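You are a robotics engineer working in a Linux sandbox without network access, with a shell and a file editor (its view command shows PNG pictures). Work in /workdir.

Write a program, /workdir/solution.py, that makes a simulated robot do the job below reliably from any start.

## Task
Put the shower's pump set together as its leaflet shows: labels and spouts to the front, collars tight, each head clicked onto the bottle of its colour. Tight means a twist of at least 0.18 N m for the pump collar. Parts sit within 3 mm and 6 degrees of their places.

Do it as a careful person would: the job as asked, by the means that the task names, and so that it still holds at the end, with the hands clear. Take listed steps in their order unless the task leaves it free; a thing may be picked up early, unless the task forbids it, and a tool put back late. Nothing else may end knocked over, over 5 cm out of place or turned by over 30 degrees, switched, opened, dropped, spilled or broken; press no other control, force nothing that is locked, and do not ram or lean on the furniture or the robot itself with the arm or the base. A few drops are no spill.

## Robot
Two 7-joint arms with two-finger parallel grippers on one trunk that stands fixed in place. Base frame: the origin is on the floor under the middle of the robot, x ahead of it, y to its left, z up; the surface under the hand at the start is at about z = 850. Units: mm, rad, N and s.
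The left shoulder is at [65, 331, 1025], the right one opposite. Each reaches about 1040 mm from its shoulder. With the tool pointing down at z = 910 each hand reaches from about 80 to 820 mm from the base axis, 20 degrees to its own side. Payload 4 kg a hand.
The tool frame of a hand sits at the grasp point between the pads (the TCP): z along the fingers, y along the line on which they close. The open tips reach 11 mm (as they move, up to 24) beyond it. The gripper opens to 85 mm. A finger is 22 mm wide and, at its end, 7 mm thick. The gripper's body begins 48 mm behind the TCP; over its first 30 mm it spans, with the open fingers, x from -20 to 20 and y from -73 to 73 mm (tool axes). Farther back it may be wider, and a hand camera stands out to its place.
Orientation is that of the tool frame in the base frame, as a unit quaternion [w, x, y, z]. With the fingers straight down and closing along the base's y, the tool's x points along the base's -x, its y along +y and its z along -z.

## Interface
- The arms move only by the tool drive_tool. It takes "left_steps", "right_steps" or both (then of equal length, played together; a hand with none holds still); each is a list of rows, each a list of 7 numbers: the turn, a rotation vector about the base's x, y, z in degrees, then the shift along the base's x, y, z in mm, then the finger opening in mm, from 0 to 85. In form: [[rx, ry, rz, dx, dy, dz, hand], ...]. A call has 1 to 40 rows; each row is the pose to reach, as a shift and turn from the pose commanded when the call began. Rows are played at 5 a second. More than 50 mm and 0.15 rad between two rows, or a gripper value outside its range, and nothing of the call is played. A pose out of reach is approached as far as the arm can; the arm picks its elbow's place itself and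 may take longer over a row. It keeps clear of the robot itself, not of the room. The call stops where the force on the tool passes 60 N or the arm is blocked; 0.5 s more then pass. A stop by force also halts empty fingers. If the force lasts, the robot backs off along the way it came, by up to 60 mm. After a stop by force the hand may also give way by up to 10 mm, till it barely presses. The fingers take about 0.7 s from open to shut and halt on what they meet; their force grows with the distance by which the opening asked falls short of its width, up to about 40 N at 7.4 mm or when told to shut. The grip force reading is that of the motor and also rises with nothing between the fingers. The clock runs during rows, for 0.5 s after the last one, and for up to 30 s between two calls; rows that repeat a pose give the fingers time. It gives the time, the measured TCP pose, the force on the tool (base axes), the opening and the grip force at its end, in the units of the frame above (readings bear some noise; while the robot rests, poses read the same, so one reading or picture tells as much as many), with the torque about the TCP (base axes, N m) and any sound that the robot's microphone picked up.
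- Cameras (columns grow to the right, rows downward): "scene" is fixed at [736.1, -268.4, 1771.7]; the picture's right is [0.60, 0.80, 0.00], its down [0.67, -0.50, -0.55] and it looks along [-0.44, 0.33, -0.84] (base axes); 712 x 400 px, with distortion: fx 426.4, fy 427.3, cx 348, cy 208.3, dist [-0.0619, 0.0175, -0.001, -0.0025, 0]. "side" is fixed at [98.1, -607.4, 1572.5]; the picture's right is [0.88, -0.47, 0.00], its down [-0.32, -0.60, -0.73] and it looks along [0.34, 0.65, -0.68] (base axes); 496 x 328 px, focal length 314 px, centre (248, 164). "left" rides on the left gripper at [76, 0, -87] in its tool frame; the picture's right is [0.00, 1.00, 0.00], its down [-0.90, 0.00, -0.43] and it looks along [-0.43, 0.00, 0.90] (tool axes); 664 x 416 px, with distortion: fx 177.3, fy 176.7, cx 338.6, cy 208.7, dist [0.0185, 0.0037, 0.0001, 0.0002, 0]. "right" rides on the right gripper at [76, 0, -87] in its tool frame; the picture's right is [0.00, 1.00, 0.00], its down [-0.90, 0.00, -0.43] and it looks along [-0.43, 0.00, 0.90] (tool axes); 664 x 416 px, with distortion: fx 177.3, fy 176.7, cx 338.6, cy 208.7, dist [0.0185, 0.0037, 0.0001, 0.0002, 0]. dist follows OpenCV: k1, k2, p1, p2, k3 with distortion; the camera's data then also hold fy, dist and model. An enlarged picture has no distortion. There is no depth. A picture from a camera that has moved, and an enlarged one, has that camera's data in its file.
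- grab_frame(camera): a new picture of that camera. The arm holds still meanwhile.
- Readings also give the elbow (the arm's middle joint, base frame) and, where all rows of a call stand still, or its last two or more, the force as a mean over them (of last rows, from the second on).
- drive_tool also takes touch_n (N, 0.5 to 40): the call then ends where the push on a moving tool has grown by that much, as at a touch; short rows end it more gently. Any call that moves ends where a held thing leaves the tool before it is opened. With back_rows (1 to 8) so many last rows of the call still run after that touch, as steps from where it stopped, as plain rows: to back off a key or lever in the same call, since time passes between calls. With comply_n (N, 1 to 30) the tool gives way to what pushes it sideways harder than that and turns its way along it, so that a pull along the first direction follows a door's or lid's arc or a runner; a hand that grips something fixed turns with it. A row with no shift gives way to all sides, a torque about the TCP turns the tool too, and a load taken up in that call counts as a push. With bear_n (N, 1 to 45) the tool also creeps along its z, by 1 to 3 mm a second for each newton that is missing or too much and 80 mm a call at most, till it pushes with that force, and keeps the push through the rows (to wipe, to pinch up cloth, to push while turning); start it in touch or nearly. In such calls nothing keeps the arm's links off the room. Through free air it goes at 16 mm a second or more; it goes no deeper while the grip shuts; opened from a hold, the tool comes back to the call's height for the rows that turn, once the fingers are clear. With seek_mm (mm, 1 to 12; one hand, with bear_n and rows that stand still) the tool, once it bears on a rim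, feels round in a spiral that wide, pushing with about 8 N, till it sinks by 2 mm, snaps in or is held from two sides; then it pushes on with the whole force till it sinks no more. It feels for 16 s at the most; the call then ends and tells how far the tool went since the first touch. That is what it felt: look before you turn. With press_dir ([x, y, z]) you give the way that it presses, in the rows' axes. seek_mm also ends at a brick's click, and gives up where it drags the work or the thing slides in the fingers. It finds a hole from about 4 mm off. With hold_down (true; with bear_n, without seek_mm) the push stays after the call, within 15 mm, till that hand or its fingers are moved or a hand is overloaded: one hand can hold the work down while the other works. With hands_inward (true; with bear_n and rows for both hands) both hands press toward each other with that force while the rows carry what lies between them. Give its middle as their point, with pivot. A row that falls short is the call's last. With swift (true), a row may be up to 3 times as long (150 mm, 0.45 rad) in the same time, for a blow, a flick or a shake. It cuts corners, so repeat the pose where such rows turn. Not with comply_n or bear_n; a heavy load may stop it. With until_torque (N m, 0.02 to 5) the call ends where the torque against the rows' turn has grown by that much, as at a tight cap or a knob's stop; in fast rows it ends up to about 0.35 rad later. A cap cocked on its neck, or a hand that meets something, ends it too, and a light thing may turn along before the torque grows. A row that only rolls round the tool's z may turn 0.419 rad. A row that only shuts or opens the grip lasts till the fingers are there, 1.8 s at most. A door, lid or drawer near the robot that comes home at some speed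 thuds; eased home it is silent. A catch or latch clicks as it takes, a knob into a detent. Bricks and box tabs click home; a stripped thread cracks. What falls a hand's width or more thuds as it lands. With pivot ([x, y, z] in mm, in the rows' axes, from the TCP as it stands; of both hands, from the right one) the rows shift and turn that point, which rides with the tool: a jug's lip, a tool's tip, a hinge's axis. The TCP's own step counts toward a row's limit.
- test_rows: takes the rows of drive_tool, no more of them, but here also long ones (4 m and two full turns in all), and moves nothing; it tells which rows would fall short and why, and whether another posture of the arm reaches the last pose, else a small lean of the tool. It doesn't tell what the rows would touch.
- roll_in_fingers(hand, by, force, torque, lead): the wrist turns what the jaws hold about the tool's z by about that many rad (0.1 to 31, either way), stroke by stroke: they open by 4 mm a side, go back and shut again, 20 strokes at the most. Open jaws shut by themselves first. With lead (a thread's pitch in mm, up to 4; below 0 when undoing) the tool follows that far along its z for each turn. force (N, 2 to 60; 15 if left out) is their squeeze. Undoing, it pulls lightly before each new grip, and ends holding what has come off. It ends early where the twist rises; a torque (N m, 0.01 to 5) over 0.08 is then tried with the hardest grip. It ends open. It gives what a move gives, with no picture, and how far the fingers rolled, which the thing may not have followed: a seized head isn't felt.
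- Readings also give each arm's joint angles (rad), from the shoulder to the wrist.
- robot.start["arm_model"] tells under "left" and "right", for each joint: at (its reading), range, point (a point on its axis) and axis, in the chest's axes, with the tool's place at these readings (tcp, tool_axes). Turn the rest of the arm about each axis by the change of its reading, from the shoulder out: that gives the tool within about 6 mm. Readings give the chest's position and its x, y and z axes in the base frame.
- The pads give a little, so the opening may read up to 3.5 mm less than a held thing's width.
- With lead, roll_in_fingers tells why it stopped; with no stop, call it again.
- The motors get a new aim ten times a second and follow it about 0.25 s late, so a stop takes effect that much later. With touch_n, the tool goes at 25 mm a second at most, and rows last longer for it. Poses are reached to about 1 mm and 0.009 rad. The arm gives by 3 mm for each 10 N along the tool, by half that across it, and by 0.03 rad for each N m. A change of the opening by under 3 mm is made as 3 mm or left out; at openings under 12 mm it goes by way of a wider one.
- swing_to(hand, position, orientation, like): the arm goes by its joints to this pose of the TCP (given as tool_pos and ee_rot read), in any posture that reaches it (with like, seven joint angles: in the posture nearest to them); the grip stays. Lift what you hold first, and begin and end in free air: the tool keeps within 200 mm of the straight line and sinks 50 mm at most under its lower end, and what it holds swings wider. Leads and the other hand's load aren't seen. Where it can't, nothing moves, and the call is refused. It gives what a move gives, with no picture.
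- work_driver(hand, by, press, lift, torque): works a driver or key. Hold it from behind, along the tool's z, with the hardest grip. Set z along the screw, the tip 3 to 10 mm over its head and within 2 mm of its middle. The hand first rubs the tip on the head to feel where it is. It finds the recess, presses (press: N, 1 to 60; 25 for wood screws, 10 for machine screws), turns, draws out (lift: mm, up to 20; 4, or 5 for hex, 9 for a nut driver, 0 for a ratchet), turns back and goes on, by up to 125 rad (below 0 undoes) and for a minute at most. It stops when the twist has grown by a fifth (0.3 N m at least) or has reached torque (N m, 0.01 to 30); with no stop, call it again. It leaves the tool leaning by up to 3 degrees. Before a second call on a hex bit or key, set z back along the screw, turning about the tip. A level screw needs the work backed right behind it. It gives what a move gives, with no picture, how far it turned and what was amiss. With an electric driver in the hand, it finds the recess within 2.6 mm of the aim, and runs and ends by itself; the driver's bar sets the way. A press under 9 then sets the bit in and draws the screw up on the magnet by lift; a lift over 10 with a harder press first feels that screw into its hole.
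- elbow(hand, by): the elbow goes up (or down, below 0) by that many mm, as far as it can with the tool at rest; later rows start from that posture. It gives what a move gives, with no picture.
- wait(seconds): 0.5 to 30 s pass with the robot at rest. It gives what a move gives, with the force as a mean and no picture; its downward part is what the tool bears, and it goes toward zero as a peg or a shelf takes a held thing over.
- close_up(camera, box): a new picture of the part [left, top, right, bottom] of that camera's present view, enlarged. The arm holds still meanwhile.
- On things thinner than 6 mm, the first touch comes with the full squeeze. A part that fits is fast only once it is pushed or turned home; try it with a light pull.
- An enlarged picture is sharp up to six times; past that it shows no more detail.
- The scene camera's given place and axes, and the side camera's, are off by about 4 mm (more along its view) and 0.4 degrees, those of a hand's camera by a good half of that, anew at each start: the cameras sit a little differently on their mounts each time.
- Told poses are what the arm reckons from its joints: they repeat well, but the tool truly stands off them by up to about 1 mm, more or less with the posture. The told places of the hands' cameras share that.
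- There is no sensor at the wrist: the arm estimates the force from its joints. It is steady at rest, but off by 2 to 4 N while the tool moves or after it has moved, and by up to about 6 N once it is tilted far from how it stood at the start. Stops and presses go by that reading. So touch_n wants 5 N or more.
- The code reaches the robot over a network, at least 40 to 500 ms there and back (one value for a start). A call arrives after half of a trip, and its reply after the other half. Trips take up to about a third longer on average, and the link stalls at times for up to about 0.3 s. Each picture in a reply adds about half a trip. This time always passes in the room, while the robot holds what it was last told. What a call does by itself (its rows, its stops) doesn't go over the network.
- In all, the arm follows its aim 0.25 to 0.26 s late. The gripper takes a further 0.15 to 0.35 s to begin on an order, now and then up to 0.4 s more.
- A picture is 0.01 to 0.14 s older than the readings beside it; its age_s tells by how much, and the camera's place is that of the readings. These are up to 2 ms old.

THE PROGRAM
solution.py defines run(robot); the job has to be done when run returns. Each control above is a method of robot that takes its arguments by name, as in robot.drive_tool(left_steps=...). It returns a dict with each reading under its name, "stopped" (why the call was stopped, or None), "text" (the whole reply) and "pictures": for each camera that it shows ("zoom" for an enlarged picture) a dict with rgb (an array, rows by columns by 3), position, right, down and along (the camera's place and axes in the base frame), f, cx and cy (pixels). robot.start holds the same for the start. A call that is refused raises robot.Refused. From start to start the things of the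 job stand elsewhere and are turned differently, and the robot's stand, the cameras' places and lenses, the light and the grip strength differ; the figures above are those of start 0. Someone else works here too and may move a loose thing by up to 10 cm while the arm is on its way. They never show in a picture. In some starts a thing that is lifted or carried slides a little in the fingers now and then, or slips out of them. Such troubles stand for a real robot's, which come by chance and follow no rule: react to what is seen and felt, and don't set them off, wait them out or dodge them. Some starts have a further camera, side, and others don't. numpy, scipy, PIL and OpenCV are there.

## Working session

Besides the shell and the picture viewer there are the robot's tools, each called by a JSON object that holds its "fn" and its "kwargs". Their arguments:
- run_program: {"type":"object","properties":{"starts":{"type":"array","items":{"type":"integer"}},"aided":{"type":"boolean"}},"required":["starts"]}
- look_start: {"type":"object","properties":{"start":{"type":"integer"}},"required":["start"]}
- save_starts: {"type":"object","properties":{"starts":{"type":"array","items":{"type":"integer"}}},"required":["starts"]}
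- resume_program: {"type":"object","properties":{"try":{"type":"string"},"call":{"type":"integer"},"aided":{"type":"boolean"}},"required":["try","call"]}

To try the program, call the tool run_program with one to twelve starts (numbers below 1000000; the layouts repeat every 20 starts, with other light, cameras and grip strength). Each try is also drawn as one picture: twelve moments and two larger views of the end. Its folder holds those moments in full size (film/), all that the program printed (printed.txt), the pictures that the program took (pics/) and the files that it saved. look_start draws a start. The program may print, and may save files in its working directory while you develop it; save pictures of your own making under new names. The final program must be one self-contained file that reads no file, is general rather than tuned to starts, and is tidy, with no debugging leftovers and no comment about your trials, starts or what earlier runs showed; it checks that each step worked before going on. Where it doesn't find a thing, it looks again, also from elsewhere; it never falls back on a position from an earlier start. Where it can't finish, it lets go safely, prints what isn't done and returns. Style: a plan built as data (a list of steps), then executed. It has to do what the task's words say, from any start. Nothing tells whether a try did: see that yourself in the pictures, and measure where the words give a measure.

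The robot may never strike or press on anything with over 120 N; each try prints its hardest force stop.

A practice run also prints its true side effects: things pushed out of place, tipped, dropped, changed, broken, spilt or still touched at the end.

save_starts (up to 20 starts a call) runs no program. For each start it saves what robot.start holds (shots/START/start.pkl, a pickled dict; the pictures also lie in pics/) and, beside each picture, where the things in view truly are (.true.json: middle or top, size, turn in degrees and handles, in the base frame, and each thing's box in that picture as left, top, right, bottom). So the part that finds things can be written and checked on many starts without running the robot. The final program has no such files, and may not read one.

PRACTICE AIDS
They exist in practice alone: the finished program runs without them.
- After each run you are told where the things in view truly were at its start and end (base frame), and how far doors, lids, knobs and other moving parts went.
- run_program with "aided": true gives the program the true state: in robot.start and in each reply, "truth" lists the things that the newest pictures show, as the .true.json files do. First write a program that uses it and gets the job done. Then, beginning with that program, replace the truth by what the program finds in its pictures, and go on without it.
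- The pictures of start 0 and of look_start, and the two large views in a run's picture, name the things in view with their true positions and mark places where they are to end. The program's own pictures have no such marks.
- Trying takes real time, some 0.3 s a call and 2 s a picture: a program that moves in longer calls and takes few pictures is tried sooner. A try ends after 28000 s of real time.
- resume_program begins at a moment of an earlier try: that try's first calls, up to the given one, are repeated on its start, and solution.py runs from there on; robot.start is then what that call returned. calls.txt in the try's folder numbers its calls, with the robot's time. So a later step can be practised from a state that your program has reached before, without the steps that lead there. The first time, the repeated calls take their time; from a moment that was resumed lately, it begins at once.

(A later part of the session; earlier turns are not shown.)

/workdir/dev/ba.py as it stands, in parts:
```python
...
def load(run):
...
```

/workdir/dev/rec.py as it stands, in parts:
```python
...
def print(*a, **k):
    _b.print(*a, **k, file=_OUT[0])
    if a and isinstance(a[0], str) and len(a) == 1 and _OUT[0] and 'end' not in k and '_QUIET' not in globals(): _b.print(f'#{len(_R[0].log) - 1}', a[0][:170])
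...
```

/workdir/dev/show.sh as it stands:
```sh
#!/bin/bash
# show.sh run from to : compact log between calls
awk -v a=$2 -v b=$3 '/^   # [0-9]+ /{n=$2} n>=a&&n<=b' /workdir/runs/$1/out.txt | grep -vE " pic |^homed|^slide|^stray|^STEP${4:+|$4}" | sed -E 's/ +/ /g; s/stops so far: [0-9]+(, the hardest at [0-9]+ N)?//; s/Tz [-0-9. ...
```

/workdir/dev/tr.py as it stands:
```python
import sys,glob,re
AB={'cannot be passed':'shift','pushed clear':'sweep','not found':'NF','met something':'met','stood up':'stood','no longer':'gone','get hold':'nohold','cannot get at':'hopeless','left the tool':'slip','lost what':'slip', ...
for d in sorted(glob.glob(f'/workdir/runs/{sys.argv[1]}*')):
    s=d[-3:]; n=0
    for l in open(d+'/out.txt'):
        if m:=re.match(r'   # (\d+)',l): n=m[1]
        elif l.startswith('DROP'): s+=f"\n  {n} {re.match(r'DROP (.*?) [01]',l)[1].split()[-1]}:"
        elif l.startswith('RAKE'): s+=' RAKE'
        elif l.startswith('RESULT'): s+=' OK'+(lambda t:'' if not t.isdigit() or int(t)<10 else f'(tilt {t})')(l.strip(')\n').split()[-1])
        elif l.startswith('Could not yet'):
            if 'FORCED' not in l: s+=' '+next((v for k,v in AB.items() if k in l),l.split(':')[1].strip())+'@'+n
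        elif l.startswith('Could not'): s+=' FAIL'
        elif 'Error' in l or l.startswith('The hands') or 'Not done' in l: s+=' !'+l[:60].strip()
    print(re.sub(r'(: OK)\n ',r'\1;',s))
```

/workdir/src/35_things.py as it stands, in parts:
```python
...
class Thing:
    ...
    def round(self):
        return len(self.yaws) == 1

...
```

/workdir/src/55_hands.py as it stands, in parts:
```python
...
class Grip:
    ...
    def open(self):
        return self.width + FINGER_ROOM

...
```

{"fn": "run_program", "kwargs": {"starts": [304,307,313,318,321,325,330,336], "aided": true}}

```text
start 304: the program ran to its end; ended at 2534 s after 1075 calls; force stops 0; side effects: none; picture: runs/051_start304/film.png
truly, at the start (base frame, mm): shower caddy base middle [396.0, -57.0, 872.0], turned -45.0 degrees; pump barrel middle [401.0, 149.0, 910.0], turned -90.0 degrees; pump spring middle [534.0, -337.0, 861.0], turned 41.0 degrees; pump piston middle [314.0, -438.0, 877.0], turned -62.0 degrees; empty shampoo bottle middle [482.0, 240.0, 912.0], turned -90.0 degrees; pump barrel middle [400.0, 212.0, 910.0], turned -90.0 degrees; pump spring middle [456.0, -222.0, 861.0], turned 137.0 degrees; pump piston middle [346.0, -249.0, 877.0], turned -141.0 degrees; empty conditioner bottle middle [482.0, 326.0, 912.0], turned -90.0 degrees; pump barrel middle [401.0, 275.0, 910.0], turned -90.0 degrees; pump spring middle [506.0, -448.0, 866.0], turned -99.0 degrees; pump piston middle [369.0, -425.0, 877.0], turned -55.0 degrees; empty body wash bottle middle [482.0, 154.0, 912.0], turned -90.0 degrees; refill funnel middle [283.0, 163.0, 883.0], turned -15.0 degrees; bottle brush middle [322.0, 260.0, 908.0], turned -90.0 degrees; pump collar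 middle [413.0, -255.0, 865.0], turned 31.0 degrees
truly, at the end (base frame, mm): shower caddy base middle [396.0, -57.0, 872.0], turned -45.0 degrees; pump barrel middle [413.0, -41.0, 929.0], turned -85.0 degrees; pump spring middle [534.0, -337.0, 861.0], turned 41.0 degrees; pump piston middle [341.0, -448.0, 860.0], turned -22.0 degrees; empty shampoo bottle middle [360.0, 14.0, 925.0], turned -45.0 degrees; pump barrel middle [359.0, 14.0, 929.0], turned -90.0 degrees; pump spring middle [456.0, -222.0, 861.0], turned 137.0 degrees; pump piston middle [346.0, -249.0, 877.0], turned -141.0 degrees; empty conditioner bottle middle [414.0, -41.0, 925.0], turned -45.0 degrees; pump barrel middle [466.0, -95.0, 929.0], turned -91.0 degrees; pump spring middle [507.0, -448.0, 866.0], turned 82.0 degrees; pump piston middle [369.0, -425.0, 877.0], turned -55.0 degrees; empty body wash bottle middle [467.0, -96.0, 925.0], turned -45.0 degrees; refill funnel middle [283.0, 163.0, 883.0], turned -15.0 degrees; bottle brush middle [321.0, 260.0, 908.0], turned -98.0 degrees; pump collar middle [413.0, -255.0, 865.0], turned 31.0 degrees

start 307: the program ran to its end; ended at 2656 s after 890 calls; force stops 0; side effects: none; picture: runs/051_start307/film.png
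truly, at the start (base frame, mm): shower caddy base middle [375.0, 54.0, 872.0], turned 56.0 degrees; pump barrel middle [351.0, 249.0, 910.0], turned -90.0 degrees; pump spring middle [301.0, -256.0, 866.0], turned -90.0 degrees; pump piston middle [271.0, -322.0, 877.0], turned 28.0 degrees; empty shampoo bottle middle [432.0, 340.0, 912.0], turned -90.0 degrees; pump barrel middle [350.0, 311.0, 910.0], turned -90.0 degrees; pump spring middle [327.0, -120.0, 861.0], turned 87.0 degrees; pump piston middle [277.0, -388.0, 877.0], turned 143.0 degrees; empty conditioner bottle middle [432.0, 426.0, 912.0], turned -90.0 degrees; pump barrel middle [351.0, 374.0, 910.0], turned -90.0 degrees; pump spring middle [277.0, -226.0, 866.0], turned 129.0 degrees; pump piston middle [292.0, -352.0, 877.0], turned -48.0 degrees; empty body wash bottle middle [432.0, 254.0, 912.0], turned -90.0 degrees; refill funnel middle [206.0, 202.0, 878.0], turned -48.0 degrees; bottle brush middle [272.0, 360.0, 908.0], turned -90.0 degrees; pump collar middle [361.0, -180.0, 865.0], turned -88.0 degrees
truly, at the end (base frame, mm): shower caddy base middle [375.0, 54.0, 872.0], turned 56.0 degrees; pump barrel middle [355.0, 68.0, 929.0], turned -87.0 degrees; pump spring middle [302.0, -257.0, 866.0], turned 43.0 degrees; pump piston middle [271.0, -322.0, 877.0], turned 28.0 degrees; empty shampoo bottle middle [312.0, 4.0, 925.0], turned 56.0 degrees; pump barrel middle [313.0, 4.0, 929.0], turned -87.0 degrees; pump spring middle [327.0, -120.0, 861.0], turned 87.0 degrees; pump piston middle [277.0, -388.0, 877.0], turned 143.0 degrees; empty conditioner bottle middle [355.0, 67.0, 925.0], turned 56.0 degrees; pump barrel middle [397.0, 129.0, 929.0], turned -87.0 degrees;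 pump spring middle [277.0, -226.0, 866.0], turned 129.0 degrees; pump piston middle [413.0, -208.0, 877.0], turned -46.0 degrees; empty body wash bottle middle [397.0, 130.0, 925.0], turned 56.0 degrees; refill funnel middle [206.0, 202.0, 878.0], turned -48.0 degrees; bottle brush middle [272.0, 360.0, 908.0], turned -90.0 degrees; pump collar middle [362.0, -179.0, 865.0], turned -95.0 degrees

start 313: the program ran to its end; ended at 2915 s after 1081 calls; force stops 0; side effects: none; picture: runs/051_start313/film.png
truly, at the start (base frame, mm): shower caddy base middle [393.0, -119.0, 872.0], turned 78.0 degrees; pump barrel middle [351.0, 99.0, 910.0], turned -90.0 degrees; pump spring middle [309.0, -514.0, 866.0], turned 83.0 degrees; pump piston middle [443.0, -289.0, 877.0], turned -81.0 degrees; empty shampoo bottle middle [432.0, 190.0, 912.0], turned -90.0 degrees; pump barrel middle [350.0, 161.0, 910.0], turned -90.0 degrees; pump spring middle [482.0, -398.0, 861.0], turned 12.0 degrees; pump piston middle [449.0, -501.0, 877.0], turned 155.0 degrees; empty conditioner bottle middle [432.0, 276.0, 912.0], turned -90.0 degrees; pump barrel middle [351.0, 224.0, 910.0], turned -90.0 degrees; pump spring middle [388.0, -517.0, 866.0], turned -7.0 degrees; pump piston middle [279.0, -529.0, 877.0], turned 179.0 degrees; empty body wash bottle middle [432.0, 104.0, 912.0], turned -90.0 degrees; refill funnel middle [247.0, -47.0, 878.0], turned 88.0 degrees; bottle brush middle [272.0, 210.0, 908.0], turned -90.0 degrees; pump collar middle [363.0, -335.0, 865.0], turned -105.0 degrees
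truly, at the end (base frame, mm): shower caddy base middle [393.0, -119.0, 872.0], turned 78.0 degrees; pump barrel middle [368.0, -114.0, 929.0], turned -105.0 degrees; pump spring middle [309.0, -514.0, 866.0], turned 84.0 degrees; pump piston middle [442.0, -289.0, 877.0], turned 141.0 degrees; empty shampoo bottle middle [353.0, -189.0, 925.0], turned 78.0 degrees; pump barrel middle [353.0, -190.0, 929.0], turned -91.0 degrees; pump spring middle [483.0, -398.0, 861.0], turned -121.0 degrees; pump piston middle [449.0, -501.0, 877.0], turned 155.0 degrees; empty conditioner bottle middle [369.0, -114.0, 925.0], turned 78.0 degrees; pump barrel middle [384.0, -40.0, 929.0], turned -94.0 degrees; pump spring middle [388.0, -517.0, 866.0], turned -6.0 degrees; pump piston middle [279.0, -529.0, 877.0], turned 179.0 degrees; empty body wash bottle middle [385.0, -40.0, 925.0], turned 78.0 degrees; refill funnel middle [247.0, -47.0, 878.0], turned 88.0 degrees; bottle brush middle [272.0, 209.0, 908.0], turned -99.0 degrees; pump collar middle [362.0, -335.0, 865.0], turned -105.0 degrees

start 318: the program ran to its end; ended at 2536 s after 1058 calls; force stops 0; side effects: none; picture: runs/051_start318/film.png
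truly, at the start (base frame, mm): shower caddy base middle [499.0, -65.0, 872.0], turned -91.0 degrees; pump barrel middle [451.0, 149.0, 910.0], turned -90.0 degrees; pump spring middle [403.0, -470.0, 866.0], turned -46.0 degrees; pump piston middle [579.0, -225.0, 872.0], turned 152.0 degrees; empty shampoo bottle middle [532.0, 240.0, 912.0], turned -90.0 degrees; pump barrel middle [450.0, 212.0, 910.0], turned -90.0 degrees; pump spring middle [346.0, -328.0, 866.0], turned 85.0 degrees; pump piston middle [410.0, -499.0, 877.0], turned -64.0 degrees; empty conditioner bottle middle [518.0, 338.0, 912.0], turned 6.0 degrees; pump barrel middle [451.0, 274.0, 910.0], turned -90.0 degrees; pump spring middle [512.0, -220.0, 861.0], turned -155.0 degrees; pump piston middle [433.0, -333.0, 877.0], turned -99.0 degrees; empty body wash bottle middle [532.0, 154.0, 912.0], turned -90.0 degrees; refill funnel middle [348.0, 35.0, 878.0], turned 94.0 degrees; bottle brush middle [372.0, 260.0, 908.0], turned -90.0 degrees; pump collar middle [473.0, -293.0, 865.0], turned -90.0 degrees
truly, at the end (base frame, mm): shower caddy base middle [499.0, -65.0, 872.0], turned -91.0 degrees; pump barrel middle [522.0, -140.0, 929.0], turned -48.0 degrees; pump spring middle [578.0, -157.0, 856.0], turned 78.0 degrees; pump piston middle [579.0, -225.0, 872.0], turned 152.0 degrees; empty shampoo bottle middle [524.0, 12.0, 925.0], turned -91.0 degrees; pump barrel middle [524.0, 12.0, 929.0], turned -95.0 degrees; pump spring middle [346.0, -328.0, 866.0], turned 85.0 degrees; pump piston middle [410.0, -499.0, 877.0], turned -64.0 degrees; empty conditioner bottle middle [523.0, -64.0, 925.0], turned -91.0 degrees; pump barrel middle [523.0, -64.0, 929.0], turned -96.0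 degrees; pump spring middle [496.0, -208.0, 856.0], turned -152.0 degrees; pump piston middle [365.0, -178.0, 872.0], turned -173.0 degrees; empty body wash bottle middle [522.0, -140.0, 925.0], turned -91.0 degrees; refill funnel middle [348.0, 35.0, 878.0], turned 94.0 degrees; bottle brush middle [373.0, 260.0, 908.0], turned -90.0 degrees; pump collar middle [481.0, -94.0, 902.0], turned 69.0 degrees

start 321: the program ran to its end; ended at 2658 s after 1101 calls; force stops 0; side effects: none; picture: runs/051_start321/film.png
truly, at the start (base frame, mm): shower caddy base middle [370.0, 72.0, 872.0], turned -90.0 degrees; pump barrel middle [351.0, 249.0, 910.0], turned -90.0 degrees; pump spring middle [235.0, -147.0, 866.0], turned 173.0 degrees; pump piston middle [217.0, -202.0, 872.0], turned -136.0 degrees; empty shampoo bottle middle [432.0, 340.0, 912.0], turned -90.0 degrees; pump barrel middle [350.0, 311.0, 910.0], turned -90.0 degrees; pump spring middle [320.0, -243.0, 866.0], turned 66.0 degrees; pump piston middle [270.0, -328.0, 877.0], turned 138.0 degrees; empty conditioner bottle middle [432.0, 426.0, 912.0], turned -90.0 degrees; pump barrel middle [351.0, 375.0, 910.0], turned -90.0 degrees; pump spring middle [430.0, -399.0, 861.0], turned -158.0 degrees; pump piston middle [318.0, -347.0, 877.0], turned 26.0 degrees; empty body wash bottle middle [415.0, 255.0, 912.0], turned -164.0 degrees; refill funnel middle [237.0, 147.0, 878.0], turned -36.0 degrees; bottle brush middle [272.0, 360.0, 908.0], turned -90.0 degrees; pump collar middle [364.0, -170.0, 865.0], turned -90.0 degrees
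truly, at the end (base frame, mm): shower caddy base middle [370.0, 72.0, 872.0], turned -90.0 degrees; pump barrel middle [395.0, 73.0, 929.0], turned -88.0 degrees; pump spring middle [235.0, -147.0, 866.0], turned 173.0 degrees; pump piston middle [217.0, -202.0, 872.0], turned -136.0 degrees; empty shampoo bottle middle [394.0, 148.0, 925.0], turned -90.0 degrees; pump barrel middle [394.0, 148.0, 929.0], turned -87.0 degrees; pump spring middle [320.0, -243.0, 866.0], turned -74.0 degrees; pump piston middle [270.0, -328.0, 877.0], turned 138.0 degrees; empty conditioner bottle middle [394.0, 73.0, 925.0], turned -90.0 degrees; pump barrel middle [395.0, -4.0, 929.0], turned -84.0 degrees; pump spring middle [430.0, -399.0, 861.0], turned -158.0 degrees; pump piston middle [411.0, -258.0, 877.0], turned -119.0 degrees; empty body wash bottle middle [394.0, -4.0, 925.0], turned -90.0 degrees; refill funnel middle [237.0, 147.0, 878.0], turned -36.0 degrees; bottle brush middle [320.0, 340.0, 908.0], turned -91.0 degrees; pump collar middle [366.0, -170.0, 865.0], turned 17.0 degrees

start 325: the program ran to its end; ended at 2124 s after 935 calls; force stops 0; side effects: none; picture: runs/051_start325/film.png
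truly, at the start (base frame, mm): shower caddy base middle [454.0, 55.0, 872.0], turned -106.0 degrees; pump barrel middle [453.0, 255.0, 910.0], turned -88.0 degrees; pump spring middle [334.0, -310.0, 866.0], turned -126.0 degrees; pump piston middle [419.0, -121.0, 872.0], turned 53.0 degrees; empty shampoo bottle middle [531.0, 349.0, 912.0], turned -88.0 degrees; pump barrel middle [450.0, 319.0, 910.0], turned -88.0 degrees; pump spring middle [376.0, -306.0, 866.0], turned 25.0 degrees; pump piston middle [584.0, -193.0, 872.0], turned -52.0 degrees; empty conditioner bottle middle [528.0, 435.0, 912.0], turned -88.0 degrees; pump barrel middle [449.0, 381.0, 910.0], turned -88.0 degrees; pump spring middle [394.0, -256.0, 866.0], turned -165.0 degrees; pump piston middle [468.0, -396.0, 872.0], turned 176.0 degrees; empty body wash bottle middle [534.0, 263.0, 912.0], turned -88.0 degrees; refill funnel middle [315.0, 68.0, 878.0], turned -31.0 degrees; bottle brush middle [371.0, 363.0, 908.0], turned -88.0 degrees; pump collar middle [464.0, -170.0, 865.0], turned -90.0 degrees
truly, at the end (base frame, mm): shower caddy base middle [454.0, 55.0, 872.0], turned -106.0 degrees; pump barrel middle [476.0, 49.0, 929.0], turned -85.0 degrees; pump spring middle [334.0, -310.0, 866.0], turned -126.0 degrees; pump piston middle [419.0, -121.0, 872.0], turned -71.0 degrees; empty shampoo bottle middle [498.0, 122.0, 925.0], turned -106.0 degrees; pump barrel middle [498.0, 121.0, 929.0], turned -90.0 degrees; pump spring middle [376.0, -306.0, 866.0], turned 25.0 degrees; pump piston middle [584.0, -193.0, 872.0], turned -52.0 degrees; empty conditioner bottle middle [476.0, 49.0, 925.0], turned -106.0 degrees; pump barrel middle [455.0, -25.0, 929.0], turned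 -83.0 degrees; pump spring middle [394.0, -256.0, 866.0], turned 120.0 degrees; pump piston middle [468.0, -396.0, 872.0], turned 176.0 degrees; empty body wash bottle middle [455.0, -25.0, 925.0], turned -106.0 degrees; refill funnel middle [315.0, 68.0, 878.0], turned -31.0 degrees; bottle brush middle [370.0, 364.0, 908.0], turned -88.0 degrees; pump collar middle [465.0, -170.0, 865.0], turned -104.0 degrees

start 330: the program ran to its end; ended at 2054 s after 853 calls; force stops 0; side effects: pump piston is still touched; picture: runs/051_start330/film.png
truly, at the start (base frame, mm): shower caddy base middle [416.0, -26.0, 872.0], turned 168.0 degrees; pump barrel middle [401.0, 149.0, 910.0], turned -90.0 degrees; pump spring middle [335.0, -295.0, 866.0], turned -72.0 degrees; pump piston middle [333.0, -473.0, 877.0], turned 50.0 degrees; empty shampoo bottle middle [471.0, 225.0, 912.0], turned -109.0 degrees; pump barrel middle [400.0, 212.0, 910.0], turned -90.0 degrees; pump spring middle [288.0, -385.0, 866.0], turned -56.0 degrees; pump piston middle [292.0, -319.0, 877.0], turned 45.0 degrees; empty conditioner bottle middle [482.0, 326.0, 912.0], turned -90.0 degrees; pump barrel middle [401.0, 274.0, 910.0], turned -90.0 degrees; pump spring middle [533.0, -316.0, 861.0], turned -61.0 degrees; pump piston middle [368.0, -436.0, 877.0], turned -141.0 degrees; empty body wash bottle middle [482.0, 154.0, 912.0], turned -90.0 degrees; refill funnel middle [255.0, 184.0, 878.0], turned -23.0 degrees; bottle brush middle [322.0, 260.0, 908.0], turned -90.0 degrees; pump collar middle [414.0, -270.0, 865.0], turned -90.0 degrees
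truly, at the end (base frame, mm): shower caddy base middle [416.0, -26.0, 872.0], turned 168.0 degrees; pump barrel middle [412.0, -50.0, 929.0], turned -83.0 degrees; pump spring middle [340.0, -144.0, 861.0], turned 148.0 degrees; pump piston middle [333.0, -473.0, 877.0], turned 50.0 degrees; empty shampoo bottle middle [485.0, -64.0, 925.0], turned 168.0 degrees; pump barrel middle [484.0, -65.0, 929.0], turned -87.0 degrees; pump spring middle [288.0, -385.0, 866.0], turned -56.0 degrees; pump piston middle [292.0, -319.0, 877.0], turned 45.0 degrees; empty conditioner bottle middle [412.0, -50.0, 925.0], turned 169.0 degrees; pump barrel middle [336.0, -35.0, 929.0], turned -90.0 degrees; pump spring middle [533.0, -316.0, 861.0], turned -61.0 degrees; pump piston middle [342.0, -150.0, 876.0], turned 163.0 degrees; empty body wash bottle middle [336.0, -34.0, 925.0], turned 168.0 degrees; refill funnel middle [255.0, 184.0, 878.0], turned -23.0 degrees; bottle brush middle [322.0, 260.0, 908.0], turned -90.0 degrees; pump collar middle [414.0, -270.0, 865.0], turned -90.0 degrees

start 336: the program ran to its end; ended at 2168 s after 822 calls; force stops 0; side effects: pump piston is still touched; picture: runs/051_start336/film.png
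truly, at the start (base frame, mm): shower caddy base middle [342.0, -67.0, 872.0], turned -177.0 degrees; pump barrel middle [344.0, 201.0, 910.0], turned -92.0 degrees; pump spring middle [324.0, -172.0, 861.0], turned -120.0 degrees; pump piston middle [235.0, -375.0, 877.0], turned 154.0 degrees; empty shampoo bottle middle [440.0, 308.0, 912.0], turned -6.0 degrees; pump barrel middle [346.0, 263.0, 910.0], turned -92.0 degrees; pump spring middle [315.0, -424.0, 866.0], turned 131.0 degrees; pump piston middle [280.0, -217.0, 877.0], turned -23.0 degrees; empty conditioner bottle middle [432.0, 375.0, 912.0], turned -92.0 degrees; pump barrel middle [349.0, 326.0, 910.0], turned -92.0 degrees; pump spring middle [484.0, -378.0, 861.0], turned -54.0 degrees; pump piston middle [272.0, -340.0, 877.0], turned 35.0 degrees; empty body wash bottle middle [425.0, 203.0, 912.0], turned -92.0 degrees; refill funnel middle [225.0, 178.0, 883.0], turned 82.0 degrees; bottle brush middle [269.0, 315.0, 908.0], turned -92.0 degrees; pump collar middle [364.0, -220.0, 865.0], turned -90.0 degrees
truly, at the end (base frame, mm): shower caddy base middle [342.0, -67.0, 872.0], turned -177.0 degrees; pump barrel middle [267.0, -95.0, 929.0], turned -91.0 degrees; pump spring middle [324.0, -172.0, 861.0], turned -120.0 degrees; pump piston middle [235.0, -375.0, 877.0], turned 154.0 degrees; empty shampoo bottle middle [419.0, -85.0, 925.0], turned -176.0 degrees; pump barrel middle [419.0, -85.0, 929.0], turned -89.0 degrees; pump spring middle [432.0, -146.0, 856.0], turned -177.0 degrees; pump piston middle [317.0, -56.0, 1134.0], turned -86.0 degrees; empty conditioner bottle middle [343.0, -91.0, 925.0], turned -177.0 degrees; pump barrel middle [343.0, -90.0, 929.0], turned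 -90.0 degrees; pump spring middle [484.0, -378.0, 861.0], turned -54.0 degrees; pump piston middle [272.0, -340.0, 877.0], turned 35.0 degrees; empty body wash bottle middle [268.0, -95.0, 925.0], turned -177.0 degrees; refill funnel middle [225.0, 178.0, 883.0], turned 82.0 degrees; bottle brush middle [269.0, 315.0, 908.0], turned -92.0 degrees; pump collar middle [364.0, -220.0, 865.0], turned -90.0 degrees
```

```bash
cd /workdir/dev && python tr.py 051 | sed 's/the right hand was held up on its way./heldup/g; s/the left hand was held up on its way./heldup/g'
```

```text
304 slip@83 stood@131
  283 spring: OK; 462 spring: OK(tilt 179)
  533 piston: shift@577 shift@618 shift@659 shift@700 shift@741 shift@782 shift@823 shift@864 FAIL
  876 collar: RAKE NF@994 NF@1074 FAIL FAIL
307
  198 spring: OK; 252 spring: shift@295 OK
  364 piston: sweep@398 OK
  446 piston: sweep@481 OK
  547 collar: OK; 601 collar: OK; 666 head: hopeless@700 hopeless@736 hopeless@759 hopeless@780 hopeless@799 hopeless@823 hopeless@846 hopeless@865 hopeless@889 FAIL
313
  205 spring: shift@248 OK
  302 spring: OK; 373 piston: OK; 413 piston: shift@457 gone@488 shift@527 OK
  590 collar: RAKE hopeless@635 sweep@738 hopeless@826 OK
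  879 collar: RAKE hopeless@989 hopeless@1043 sweep@1079 FAIL FAIL
318
  197 spring: RAKE NF@346 sweep@391 sweep@421 sweep@453 sweep@486 sweep@517 sweep@548 FAIL
  559 piston: shift@598 OK
  647 piston: heldup@682 heldup@713 heldup@744 heldup@775 heldup@806 heldup@837 sweep@869 OK
  934 collar: OK; 1015 collar: hopeless@1032 hopeless@1044 hopeless@1056 FAIL FAIL
321
  225 spring: shift@266 OK
  320 spring: OK(tilt 179)
  391 piston: OK; 448 piston: sweep@482 OK
  550 collar: RAKE hopeless@595 hopeless@627 sweep@736 sweep@771 OK
  827 collar: OK; 895 head: shift@940 OK
  996 head: RAKE heldup@1092 FAIL
325
  203 spring: OK; 253 spring: RAKE hopeless@378 shift@435 shift@473 OK
  539 piston: shift@581 OK
  634 piston: OK; 706 collar: OK; 758 collar: OK; 826 head: OK; 877 head: OK
330
  192 spring: shift@231 OK(tilt 179)
  284 spring: RAKE NF@440 shift@481 OK(tilt 178)
  549 piston: sweep@584 sweep@616 sweep@648 sweep@680 sweep@712 sweep@744 sweep@776 sweep@808 heldup@845 FAIL !heldup Not done: trial the p !The hands could not be taken clear: the right hand was held
336
  201 spring: OK; 239 spring: sweep@277 sweep@312 sweep@348 sweep@382 sweep@414 sweep@451 sweep@486 sweep@521 sweep@556 FAIL
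  569 piston: shift@611 OK
  665 piston: shift@712 short@765 short@773 short@781 short@788 short@795 short@802 short@809 short@816 FAIL !the left arm fell short of its goal. Not done: trial the pis !The hands could not be taken clear: the left arm fell short
```

```bash
cd /workdir && cat > dev/f.sh <<'E'
#!/bin/bash
awk -v a=$2 -v b=$3 '/^   # [0-9]+ /{n=$2} n>=a&&n<=b&&/^(DROP|RAKE|REST|grasp|FOUND|TRUTH|Could|sweep|pass|RESULT)/{print n, $0}' /workdir/runs/$1/out.txt | sed -E 's/ +/ /g; s/array//g; s/Could not yet trial .* bottle://; s/\[real.*//' | grep -vE "TRUTH None|err False|FORCED" | cut -c1-150
E
chmod +x dev/f.sh; echo 304; dev/f.sh 051_start304 533 660; echo 318s; dev/f.sh 051_start318 346 490; echo 336s; dev/f.sh 051_start336 239 385; echo 330; dev/f.sh 051_start330 549 650;  dev/f.sh 051_start330 808 860
```

```text
304
533 DROP piston 0.89 [ 463.65 -102.29 1009.88] lean [-0.01 -0.08] yaw -0.1
560 TRUTH (([ 329., -263., 860.]), 93) err (([0.98, 0.63, 0.26]), 93)
560 FOUND piston [ 336.25 -241.33 861.57] lean [ 89.52 -26.68] yaw -159.0
560 grasp right 20.1 22 [21.1 6.4 22. ] lean [ 6.93 89.73] yaw -94.4
572 REST piston [ 347.38 -427.12 861.58] lean [ 89.45 -26.98] yaw -159.0 
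577  the piston cannot be passed to the other hand.
601 TRUTH (([ 340., -447., 860.]), 93) err (([ 0.59, -0.27, 0.2 ]), 93)
601 FOUND piston [ 347.05 -426.28 861.48] lean [ 89.22 -27.48] yaw -26.0
601 grasp right 18.5 22 [17.81 10.98 22. ] lean [-31.71 84.23] yaw -69.4
613 REST piston [ 347.59 -427.18 861.5 ] lean [ 89.14 -27.84] yaw -26.3 
618  the piston cannot be passed to the other hand.
642 TRUTH (([ 340., -448., 860.]), 93) err (([ 0.66, -0.35, 0.33]), 93)
642 FOUND piston [ 347.16 -427.37 861.49] lean [ 88.86 -27.56] yaw 71.1
642 grasp right 18.2 22 [-20.55 -3.97 22. ] lean [ -0.14 -90. ] yaw 89.9
654 REST piston [ 347.57 -427.17 861.5 ] lean [ 88.86 -27.65] yaw 71.1 
659  the piston cannot be passed to the other hand.
318s
346  the spring was not found.
383 TRUTH (([ 583., -116., 856.]), 90) err (([ 0.57, 1.12, -0.81]), 90)
383 FOUND spring [ 593.16 -119.95 855.19] lean [-42.13 -79.53] yaw 152.1
383 sweep drag 14.0 [ 587.57 -114.88 884.13] lean [-0. 0.] yaw -30.0 [ 3.88 14.49] [40, 39, 40, 41] 
391  the spring had to be pushed clear first.
413 TRUTH (([ 583., -111., 856.]), 90) err (([ 1.92, 0.12, -0.81]), 90)
413 FOUND spring [ 575.15 -106.17 855.19] lean [39.04 81.09] yaw -25.7
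413 sweep drag 15.2 [ 593.83 -110.88 883.62] lean [-0. 12.] yaw -60.5 [ -0. -80.] [45, 45, 21, 49, 45, 48, 45] 
421  the spring had to be pushed clear first.
444 TRUTH (([ 578., -133., 856.]), 90) err (([ 0.91, 0.57, -0.73]), 90)
444 FOUND spring [ 589.35 -135.36 855.18] lean [-24.21 -86.17] yaw 73.5
444 sweep drag 15.2 [ 586.58 -132.41 883.78] lean [-0. 12.] yaw 60.5 [ 7.5 -12.99] [40, 40, 40, 41, 44, 45, 46, 45] 
453  the spring had to be pushed clear first.
478 TRUTH (([ 578., -140., 856.]), 90) err (([-0.39, 0.74, -0.81]), 90)
478 FOUND spring [ 588.29 -141.19 855.19] lean [-16.01 -88.56] yaw 169.8
478 sweep drag 15.7 [ 586.48 -144.13 883.11] lean [12. 12.] yaw -60.7 [ -0. -50.] [39, 43, 40, 45, 41, 45, 41, 46] 
486  the spring had to be pushed clear first.
336s
239 DROP spring 0.67 [ 342.77 -90.38 1010.07] lean [-0.21 -0.05] yaw 59.9
269 TRUTH (([ 353., -155., 856.]), 90) err (([ 0. , 0.53, -0.48]), 90)
269 FOUND spring [ 348.81 -144.46 855.52] lean [83.03 34.72] yaw -67.3
269 sweep drag 13.2 [ 353. -159.38 883.95] lean [12. 0.] yaw -90.0 [130. 0.] [16, 44, 46, 50, 46, 47, 54, 47, 47, 48, 48, 51, 51, 49, 53, 54] 
277  the spring had to be pushed clear first.
304 TRUTH (([ 368., -151., 856.]), 90) err (([-0.12, -0.24, -0.48]), 90)
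304 FOUND spring [ 369.68 -161.94 855.52] lean [-88.76 -14.92] yaw 99.5
304 sweep drag 13.2 [ 367.88 -156.15 883.95] lean [12. 0.] yaw -90.0 [130. 0.] [18, 39, 41, 41, 45, 40, 42, 47, 45, 48, 41, 41, 49, 44, 47, 44] 
312  the spring had to be pushed clear first.
338 TRUTH (([ 379., -150., 856.]), 90) err (([ 0.7, -0.9, -0.4]), 89)
338 FOUND spring [ 380.44 -161.72 855.44] lean [-88.9 -6.09] yaw 2.8
338 sweep drag 13.2 [ 379.13 -155.94 884.33] lean [12. 0.] yaw -59.4 [130. 0.] [19, 21, 41, 40, 46, 43, 36, 42, 47, 45, 48, 41, 41, 47, 48, 49] 
348  the spring had to be pushed clear first.
374 TRUTH (([ 384., -150., 856.]), 90) err (([ 0.37, -1.39, -0.48]), 90)
374 FOUND spring [ 383.67 -140.57 855.52] lean [89.81 5.83] yaw -86.3
374 sweep drag 13.2 [ 384.37 -156.3 883.95] lean [12. 0.] yaw -90.0 [80. 0.] [7] 
382  the spring had to be pushed clear first.
330
549 DROP piston 0.9 [ 336.31 -39.75 1009.74] lean [0.2 0.22] yaw -0.2
576 TRUTH (([ 330., -111., 855.]), 93) err (([-0.08, 0.18, 1.25]), 94)
576 FOUND piston [332.95 -89.08 857.61] lean [ 92.66 -12.93] yaw 130.7
576 sweep drag 13.2 [331.76 -97.06 886.25] lean [12. 0.] yaw -90.0 [ 69.28 -40. ] [6] 
584  the piston had to be pushed clear first.
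608 TRUTH (([ 334., -112., 855.]), 93) err (([0.28, 0.21, 1.19]), 94)
608 FOUND piston [338.02 -90.16 857.56] lean [ 92.2 -15.97] yaw -27.8
608 sweep drag 13.2 [336.95 -98.86 886.15] lean [12. 0.] yaw -90.0 [ 69.28 -40. ] [6] 
616  the piston had to be pushed clear first.
640 TRUTH (([ 340., -114., 855.]), 93) err (([-0.08, 0.28, 1.11]), 93)
640 FOUND piston [344.55 -92.25 857.43] lean [ 91.34 -19.69] yaw -27.1
640 sweep drag 13.2 [ 343.49 -100.94 886.04] lean [12. 0.] yaw -90.0 [ 69.28 -40. ] [5] 
648  the piston had to be pushed clear first.
808  the piston had to be pushed clear first.
832 TRUTH (([ 355., -131., 855.]), 93) err (([-0.66, -0.38, 1.17]), 93)
832 FOUND piston [ 360.05 -110.17 857.38] lean [ 89.96 -24.22] yaw -35.4
832 grasp right 17.6 22 [20.32 3.03 22. ] lean [-13.26 89.02] yaw -81.5
842 REST piston [ 347.09 -129.02 857.38] lean [ 89.84 -24.75] yaw -35.9 
845  the right hand was held up on its way.
845 Could not trial the piston of the blue bottle
845 REST piston [ 347.09 -129.02 857.38] lean [ 89.84 -24.75] yaw -35.9 
849 REST piston [ 347.09 -129.02 857.38] lean [ 89.84 -24.75] yaw -35.9 
```

```bash
cd /workdir && dev/show.sh 051_start336 748 775; echo; dev/show.sh 051_start330 832 853; echo; dev/show.sh 051_start318 672 682
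```

```text
 # 748 l [291.2, 264.1, 1176.7] F [1.6, 0.2, -1.2] op 19.3 0.0  
 # 749 r [430.3, -90.5, 1258.1] F [1.7, 2.1, -0.3] op 12.1 20.8  
 # 750 l [430.3, 103.1, 1282.3] F [1.6, 0.3, -0.5] op 19.3 0.1  
 # 751 r [429.6, -15.5, 1191.8] F [2.2, 1.0, -0.4] op 12.1 20.8  
 # 754 l {8} [429.7, 32.9, 1211.6] F [1.1, -0.2, 0.8] op 19.3 0.1  
 # 755 l [429.7, 32.8, 1211.7] F [2.2, 0.7, -0.7] op 8.5 36.7  
 # 756 r [430.4, -15.1, 1191.7] F [1.4, 0.7, 0.1] op 22.0 0.1  
 # 757 r [430.1, -90.5, 1257.8] F [3.0, 1.7, -1.4] op 22.0 0.1  
 # 758 l [429.8, 74.3, 1254.2] F [2.1, 0.2, 1.8] op 8.5 36.0  
 # 759 swing r [291.4, -386.0, 1139.7] F [1.4, 0.0, -0.1] op 22.0 0.1  
 # 760 r [291.5, -386.0, 1139.8] F [2.3, -0.7, -0.2] op 22.0 0.1  
 # 761 r [291.0, -385.7, 1079.5] F [4.2, 0.1, 0.0] op 22.0 0.0  
 # 762 swing_to REFUSED it found no way there; nothing moved
 # 763 l [317.3, -42.2, 1162.2] F [1.8, 2.4, 0.1] op 8.5 36.3  left hand out of reach, approached as far as the arm can: row 6 (row 6: joint 1 at its 
 # 764 l [317.1, -43.6, 1162.7] F [2.2, 1.7, -0.6] op 8.5 36.6  left hand out of reach, approached as far as the arm can: row 1 (row 1: joint 1 at its
 # 765 l [317.2, -43.5, 1162.7] F [1.8, 1.8, -0.5] op 8.5 36.3  
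Could not yet trial the piston of the blue bottle: the left arm fell short of its goal.
 # 766 swing_to REFUSED it found no way there; nothing moved
 # 767 l [317.7, -44.3, 1163.0] F [1.3, 4.2, 1.5] op 8.5 36.4  left hand out of reach, approached as far as the arm can: row 1 (row 1: joint 1 at its 
 # 768 l [317.6, -44.4, 1164.1] F [0.4, 2.8, 1.3] op 8.5 36.7  left hand out of reach, approached as far as the arm can: row 1 (row 1: joint 1 at its 
 # 769 l [317.5, -44.4, 1164.1] F [0.5, 2.8, 1.4] op 8.5 36.6  
REST piston [ 279.87 -217.42 854.67] lean [-0.08 0.01] yaw 93.9 [real 3950 cpu 889]
 # 770 r [291.2, -457.4, 1079.4] F [2.6, 1.9, -2.2] op 22.0 0.0  
 # 771 swing_to REFUSED it found no way there; nothing moved
 # 772 l [317.6, -44.3, 1164.2] F [-0.2, -0.6, -0.6] op 8.5 36.7  left hand out of reach, approached as far as the arm can: row 1 (row 1: joint 1 at i
 # 773 l [317.6, -44.3, 1164.2] F [-0.5, -0.9, -0.5] op 8.5 37.3  left hand out of reach, approached as far as the arm can: row 1 (row 1: joint 1 at i
Could not yet trial the piston of the blue bottle: the left arm fell short of its goal.
 # 774 swing_to REFUSED it found no way there; nothing moved
 # 775 l [317.6, -44.3, 1164.2] F [-0.2, -0.9, -0.5] op 8.5 36.7  left hand out of reach, approached as far as the arm can: row 1 (row 1: joint 1 at i

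EXAM piston [ 360.05 -110.17 857.38] lean [ 89.96 -24.22] yaw -35.4 1.23
TRUTH (array([ 355., -131., 855.]), 93) err (array([-0.66, -0.38, 1.17]), 93)
FOUND piston [ 360.05 -110.17 857.38] lean [ 89.96 -24.22] yaw -35.4
grasp right 17.6 22 [20.32 3.03 22. ] lean [-13.26 89.02] yaw -81.5
 # 833 r [354.5, -134.8, 1035.3] F [-1.9, 2.3, 1.4] op 54.3 0.0  
 # 834 r [353.6, -134.6, 961.6] F [-0.8, 2.3, 2.8] op 54.3 0.0  
 # 835 r {8} [353.4, -134.3, 916.2] F [-1.6, 2.3, 2.3] op 54.3 0.1  
PICK piston [ 360.61 -110.42 857.37] lean [ 89.84 -24.75] yaw -35.9 moved [ 0.56 -0.25 -0.01] 0.87
 # 837 r {8} [353.9, -133.2, 876.4] F [-1.5, 2.7, 2.4] op 54.3 0.2  
 # 838 r [354.8, -132.4, 876.8] F [-1.8, 1.1, 2.5] op 44.1 20.5  
 # 839 r [353.9, -135.2, 922.1] F [-1.3, 0.7, -0.1] op 44.1 19.9  
 # 840 r [353.9, -135.3, 921.8] F [-1.3, 0.7, -0.2] op 44.1 19.9  
 # 841 r [353.4, -135.2, 1029.1] F [-2.7, 2.5, 1.3] op 44.1 20.4  
 # 842 r [353.9, -135.2, 1034.9] F [-1.7, 1.6, 0.1] op 44.1 20.2  
REST piston [ 347.09 -129.02 857.38] lean [ 89.84 -24.75] yaw -35.9 [real 3600 cpu 717]
 # 843 r [341.5, -151.0, 1035.5] F [-1.3, 2.2, 0.5] op 44.1 19.4  
 # 844 r {8} [341.3, -151.5, 897.5] F [-0.6, 2.2, 3.2] op 44.1 20.3   30 : touch
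 # 845 r {8} [341.5, -151.4, 897.4] F [-0.9, 0.8, 2.6] op 44.1 20.9   3 : touch
Could not yet trial the piston of the blue bottle: the right hand was held up on its way.
Could not trial the piston of the blue bottle
REST piston [ 347.09 -129.02 857.38] lean [ 89.84 -24.75] yaw -35.9 [real 3612 cpu 717]
 # 846 r [341.5, -151.6, 1029.7] F [-1.3, 0.5, 0.3] op 44.1 20.1  
 # 847 r [341.1, -151.6, 1035.6] F [-1.8, 2.7, -0.2] op 44.1 20.0  
 # 848 r {8} [340.5, -151.6, 897.0] F [-1.9, 1.1, 2.1] op 44.1 20.0   30 : touch
 # 849 r {8} [340.9, -151.3, 896.9] F [-1.6, 1.0, 3.5] op 44.1 20.3   3 : touch
the right hand was held up on its way. Not done: trial the piston of the blue bottle; trial the piston of the blue bottle; tidy the piston of the blue
REST piston [ 347.09 -129.02 857.38] lean [ 89.84 -24.75] yaw -35.9 [real 3629 cpu 718]
 # 850 r [341.1, -152.0, 1030.1] F [-0.4, 2.6, 0.0] op 44.1 20.1  
 # 851 r [341.8, -151.4, 1035.6] F [-2.2, 1.6, 0.2] op 44.1 20.4  
 # 852 r {8} [341.5, -151.8, 896.3] F [-1.2, 0.9, 1.9] op 44.1 20.2   30 : touch
 # 853 r {8} [342.0, -151.4, 896.1] F [-1.4, 1.4, 1.9] op 44.1 20.0   4 : touch
The hands could not be taken clear: the right hand was held up on its way
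END [real 3644 cpu 718]

 # 672 r [418.2, -314.0, 1060.0] F [-0.4, 1.3, 0.2] op 85.1 0.1  
EXAM piston [ 511.89 -224.44 856.21] lean [-61.3 70.88] yaw 178.9 1.02
TRUTH (array([ 527., -211., 855.]), 93) err (array([ 1.49, 0.92, -0.21]), 94)
FOUND piston [ 511.89 -224.44 856.21] lean [-61.3 70.88] yaw 178.9
grasp right 4.4 5 [-19.33 1.12 3.75] lean [ -5.44 -93.55] yaw 176.7
 # 674 r [418.0, -313.6, 1094.4] F [0.9, 1.7, 0.6] op 85.1 0.1  
 # 675 swing r [515.7, -221.4, 1094.0] F [0.1, 0.7, 0.4] op 85.1 0.0  
 # 676 r [516.0, -221.0, 1094.7] F [-0.3, 1.0, -0.1] op 22.7 0.1  
 # 677 r [515.8, -221.5, 960.6] F [0.4, 1.6, 0.4] op 22.7 0.0  
 # 678 r {8} [515.7, -220.9, 915.5] F [0.8, 0.9, -0.9] op 22.4 0.1  
PICK piston [ 511.67 -225.11 856.18] lean [-61.1 71. ] yaw 178.4 moved [-0.22 -0.67 -0.03] 0.93
 # 680 r {8} [516.0, -220.8, 885.4] F [-0.1, 1.6, 0.4] op 22.7 0.1   9 : touch
 # 681 r {8} [515.9, -221.3, 885.4] F [0.0, 1.8, 0.2] op 22.7 0.4   5 : touch
 # 682 r [515.3, -221.4, 1034.2] F [-0.3, 1.5, 0.1] op 22.7 0.0  
Could not yet trial the piston of the blue bottle: the right hand was held up on its way.
```

```bash
cd /workdir && echo 307; dev/f.sh 051_start307 666 760; echo 313; dev/f.sh 051_start313 590 860 | grep -v brush;  dev/f.sh 051_start313 879 1080 | grep -v brush; echo 318; dev/f.sh 051_start318 1015 1045; echo 321; dev/f.sh 051_start321 550 810 | grep -v brush; dev/f.sh 051_start321 996 1101; dev/show.sh 051_start321 1078 1092; cd dev; python - <<'E'
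import pickle
L=pickle.load(open('/workdir/runs/051_start336/log.pkl','rb'))
for i in (700,740,747,748,750,754,758,761,762,763,765):
    e=L[i]; print(i,e[0],e[2].get('left_joint angles'),e[2].get('left_elbow'), {k:[round(x,2) for x in v] for k,v in e[1].items() if k in('position','like')} if e[0]=='swing_to' else '')
print([L[0][2]['arm_model']['left']['range']])
E
```

```text
307
666 DROP green head 0.86 [ 358.51 57.43 1038.96] lean [-0.04 0.02] yaw 56.6
700 FOUND green head [362.46 -10.74 878.69] lean [ 52.81 -73.22] yaw 125.6
700  the fingers cannot get at the green head.
736 FOUND green head [362.33 -10.56 878.72] lean [ 52.78 -73.38] yaw 125.5
736  the fingers cannot get at the green head.
759 FOUND green head [362.12 -9.97 878.82] lean [ 52.69 -73.87] yaw 125.1
759  the fingers cannot get at the green head.
313
590 DROP collar 0.81 [ 368.47 -142.19 1039.59] lean [0.06 0.08] yaw -0.2
610 TRUTH (([ 362., -335., 865.]), 0) err (([ 5.45, 182.22, 43.08]), 100)
610 FOUND collar [ 365.43 -162.92 909.91] lean [-97.65 19.43] yaw -106.5
610 RAKE collar [ 367.45 -152.78 908.08] 
610 grasp left 0.4 95 [ 0. 0. 108.73] lean [-0. 0.] yaw 0.0
635  the fingers cannot get at the collar.
730 TRUTH (([ 362., -335., 865.]), 0) err (([ 41.15, 182.41, 37.28]), 141)
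730 FOUND collar [ 405.39 -158.87 910.39] lean [-131.97 -48.98] yaw 39.9
730 sweep drag 13.2 [ 405.34 -147.99 943.23] lean [-0. 12.] yaw -30.6 [43.3 25. ] [1] 
738  the collar had to be pushed clear first.
826 TRUTH (([ 362., -335., 865.]), 0) err (([172.8 , 71.47, 1. ]), 91)
826 FOUND collar [ 524.3 -263.52 866.31] lean [ 0.07 91.22] yaw 180.0
826  the fingers cannot get at the collar.
853 TRUTH (([ 362., -335., 865.]), 0) err (([ 42.94, 186.31, 34.97]), 153)
853 FOUND collar [ 408.25 -152.03 909.36] lean [-108.96 -107.28] yaw -54.5
853 grasp right 5.3 6 [ -3.06 2.4 -11.56] lean [-103.31 -131.87] yaw -38.1
860 pass 12.7 [ 0. -0. 25.99] lean [0. 0.] yaw -135.0 [ 370. -5.8 1178.58] lean [-75. 0.] yaw 165.5 
879 DROP collar 0.91 [ 368.55 -110.28 1040.43] lean [-0.1 0. ] yaw 134.8
907 TRUTH (([ 362., -335., 865.]), 0) err (([ 3.9 , 182.75, 43.1 ]), 93)
907 FOUND collar [ 367.44 -141.89 908.77] lean [ 92.16 -13.68] yaw 77.9
907 RAKE collar [ 365.9 -152.25 908.1 ] 
965 TRUTH (([271., 210., 908.]), 0) err (([ 0.71, -0.87, -0.87]), 0)
965 grasp left 0.4 95 [ 0. 0. 108.73] lean [-0. 0.] yaw 0.0
989  the fingers cannot get at the collar.
1043 TRUTH (([ 362., -335., 865.]), 0) err (([179.52, 61.74, 0.94]), 90)
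1043 FOUND collar [ 541.64 -262.76 865.85] lean [89.99 -1.05] yaw -90.7
1043  the fingers cannot get at the collar.
1071 TRUTH (([ 362., -335., 865.]), 0) err (([ 37.14, 168.32, 37.82]), 130)
1071 FOUND collar [ 404.81 -161.06 909.64] lean [ 91.26 -92.69] yaw 13.1
1071 sweep drag 13.2 [ 403.46 -168.82 944.52] lean [-0. 12.] yaw -90.0 [ 20.71 -77.27] [1] 
1079  the collar had to be pushed clear first.
1079 Could not trial the collar of the green bottle
1079 Could not trial the green head of the green bottle
318
1015 DROP collar 0.8 [ 519.15 -77.44 1039.32] lean [0.08 0.03] yaw -29.8
1032 TRUTH (([481., -94., 902.]), 150) err (([ 162.85, -124.47, -36.85]), 90)
1032 FOUND collar [ 643.57 -228.97 865.06] lean [-89.97 2.4 ] yaw 88.5
1032  the fingers cannot get at the collar.
1044 TRUTH (([481., -94., 902.]), 150) err (([157.33, -73.67, -36.85]), 90)
1044 FOUND collar [ 627.83 -167.51 865.06] lean [ 1.37 89.99] yaw -0.9
1044  the fingers cannot get at the collar.
321
550 DROP collar 0.66 [ 388.15 23.61 1039.73] lean [0.07 0.24] yaw 0.5
573 TRUTH (([388., 35., 907.]), 98) err (([-0.93, -0.63, 0.52]), 98)
573 FOUND collar [387.18 24. 909.15] lean [-98.45 -1.01] yaw -88.3
573 RAKE collar [387.07 34.37 907.52] 
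573 grasp left 0.6 95 [ 0. 0. 108.73] lean [-0. 0.] yaw 0.0
595  the fingers cannot get at the collar.
627 TRUTH (([353., 41., 905.]), 123) err (([171.75, -88.65, -34.23]), 92)
627 FOUND collar [514.27 -48. 871.27] lean [-3.12 92.2 ] yaw -103.5
627  the fingers cannot get at the collar.
728 TRUTH (([353., 41., 905.]), 123) err (([-0.67, -0.7 , 0.23]), 123)
728 FOUND collar [350.69 31.72 911.06] lean [-121.11 23.06] yaw -100.4
728 sweep drag 13.2 [347.34 40.21 947.31] lean [ -0. -12.] yaw -60.5 [-35.36 35.36] [2] 
736  the collar had to be pushed clear first.
763 TRUTH (([344., 53., 878.]), 180) err (([-1.3 , -0.05, 0.55]), 180)
763 FOUND collar [342.79 52.95 889.05] lean [-0. 0.02] yaw -176.5
763 sweep drag 13.2 [342.79 57.86 912.15] lean [-12. 0.] yaw 0.0 [-28.98 7.76] [1] 
771  the collar had to be pushed clear first.
799 TRUTH (([244., 236., 865.]), 180) err (([-0.44, -0.48, 0.55]), 180)
799 FOUND collar [243.65 235.53 876.05] lean [-0. 0.02] yaw -175.6
799 grasp left 0.0 6 [ -0. -0. -11.99] lean [ -0. -180.] yaw 180.0
806 pass 6.0 [-0. 0. 25.99] lean [-0. -0.] yaw 90.0 [ 430. 6. 1180.05] lean [90. 0.] yaw 180.0 
996 DROP green head 0.87 [ 393.94 66.75 1040. ] lean [0.1 0.08] yaw -89.8
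1020 FOUND green head [399.33 43.06 906.31] lean [104.57 24.29] yaw 66.9
1020 RAKE green head [387.79 32.5 900.7 ] 
1070 TRUTH (([272., 360., 908.]), 0) err (([-0.07, -1.14, -0.95]), 0)
1070 FOUND brush [271.93 358.86 855.05] lean [ 0. -0.] yaw 3.6
1070 grasp left 0.7 95 [ 0. 0. 108.73] lean [-0. 0.] yaw 0.0
1087 REST brush [271.9 359.22 855.05] lean [0.07 0.18] yaw 0.7 
1092  the left hand was held up on its way.
1093 REST brush [319.91 339.55 855.07] lean [0.07 0.18] yaw 0.7 
1099 Could not trial the green head of the green bottle
 # 1078 swing l [315.9, 110.1, 1178.5] F [0.3, 0.3, -0.7] op 20.0 21.0  
 # 1079 l [315.9, 110.3, 1178.7] F [1.2, 0.6, -1.0] op 20.0 20.9  
 # 1080 l [315.2, 111.1, 1118.5] F [2.1, -1.5, -1.7] op 20.0 20.7  
 # 1081 l {7} [315.8, 110.8, 1005.4] F [0.8, -1.4, 0.0] op 20.0 20.7  
 # 1082 l {10} [444.6, 110.6, 1004.6] F [0.1, -1.2, -0.9] op 20.0 20.6  
 # 1083 l [444.5, 110.4, 1118.8] F [2.1, -1.2, -2.4] op 20.0 21.0  
 # 1084 l [315.8, 34.7, 1119.3] F [1.7, 0.4, -2.0] op 20.0 20.9  
 # 1085 l {7} [315.7, 34.5, 1005.0] F [0.2, -2.3, 0.8] op 20.0 21.0  
 # 1086 l {10} [444.3, 34.1, 1004.2] F [-1.1, 0.9, -1.8] op 20.0 20.5  
 # 1087 l [444.1, 34.3, 1119.5] F [1.7, -1.1, -3.6] op 20.0 20.8  
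REST brush [271.9 359.22 855.05] lean [0.07 0.18] yaw 0.7 [real 5375 cpu 1286]
 # 1088 l [271.9, 359.6, 1118.4] F [0.5, -3.8, -2.9] op 20.0 20.9  
 # 1089 l {8} [272.8, 358.7, 983.5] F [1.3, -0.5, 0.3] op 20.0 20.7   29 : touch
 # 1090 l {8} [272.8, 359.0, 983.1] F [1.5, -1.6, -2.6] op 20.0 20.4   3 : touch
 # 1091 l [272.8, 359.0, 983.1] F [1.5, -1.5, -2.5] op 20.0 20.9  
 # 1092 l [272.2, 359.2, 1119.0] F [0.8, 0.2, -2.6] op 20.0 20.7  
Could not yet trial the green head of the green bottle: the left hand was held up on its way.
700 drive_tool [1.417, -0.808, 1.073, 2.065, 0.056, 1.216, -0.41] [22.1, 628.0, 1320.1] 
740 drive_tool [1.415, -0.808, 1.073, 2.066, 0.056, 1.216, -0.408] [22.1, 627.8, 1320.1] 
747 drive_tool [1.415, -0.808, 1.073, 2.065, 0.056, 1.216, -0.408] [22.1, 627.8, 1320.1] 
748 drive_tool [1.386, -0.724, 0.941, 1.798, -0.042, 1.457, -0.485] [17.0, 601.9, 1343.2] 
750 drive_tool [2.199, -0.538, 1.407, 1.258, -0.061, 1.438, -0.419] [192.0, 494.0, 1388.9] 
754 drive_tool [2.327, -0.538, 1.492, 1.48, -0.049, 1.148, -0.426] [212.0, 474.9, 1389.7] 
758 drive_tool [2.238, -0.534, 1.429, 1.356, -0.058, 1.321, -0.41] [196.8, 486.9, 1390.2] 
761 drive_tool [2.238, -0.534, 1.429, 1.356, -0.058, 1.321, -0.41] [197.9, 487.9, 1390.0] 
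762 swing_to None None {'position': [266.2, -95.06, 1120.82], 'like': [1.13, -0.0, 0.0, 1.36, -0.0, 1.32, -1.13]}
763 drive_tool [3.063, -0.463, 1.663, 1.326, 0.4, 1.515, -1.227] [242.0, 331.9, 1403.9] 
765 drive_tool [3.061, -0.469, 1.646, 1.33, 0.41, 1.511, -1.243] [244.8, 332.9, 1402.8] 
[[[-3.05433, 3.05433], [-2.19911, 2.19911], [-3.05433, 3.05433], [0.03491, 2.53073], [-3.05433, 3.05433], [-2.04204, 2.04204], [-3.05433, 3.05433]]]
```

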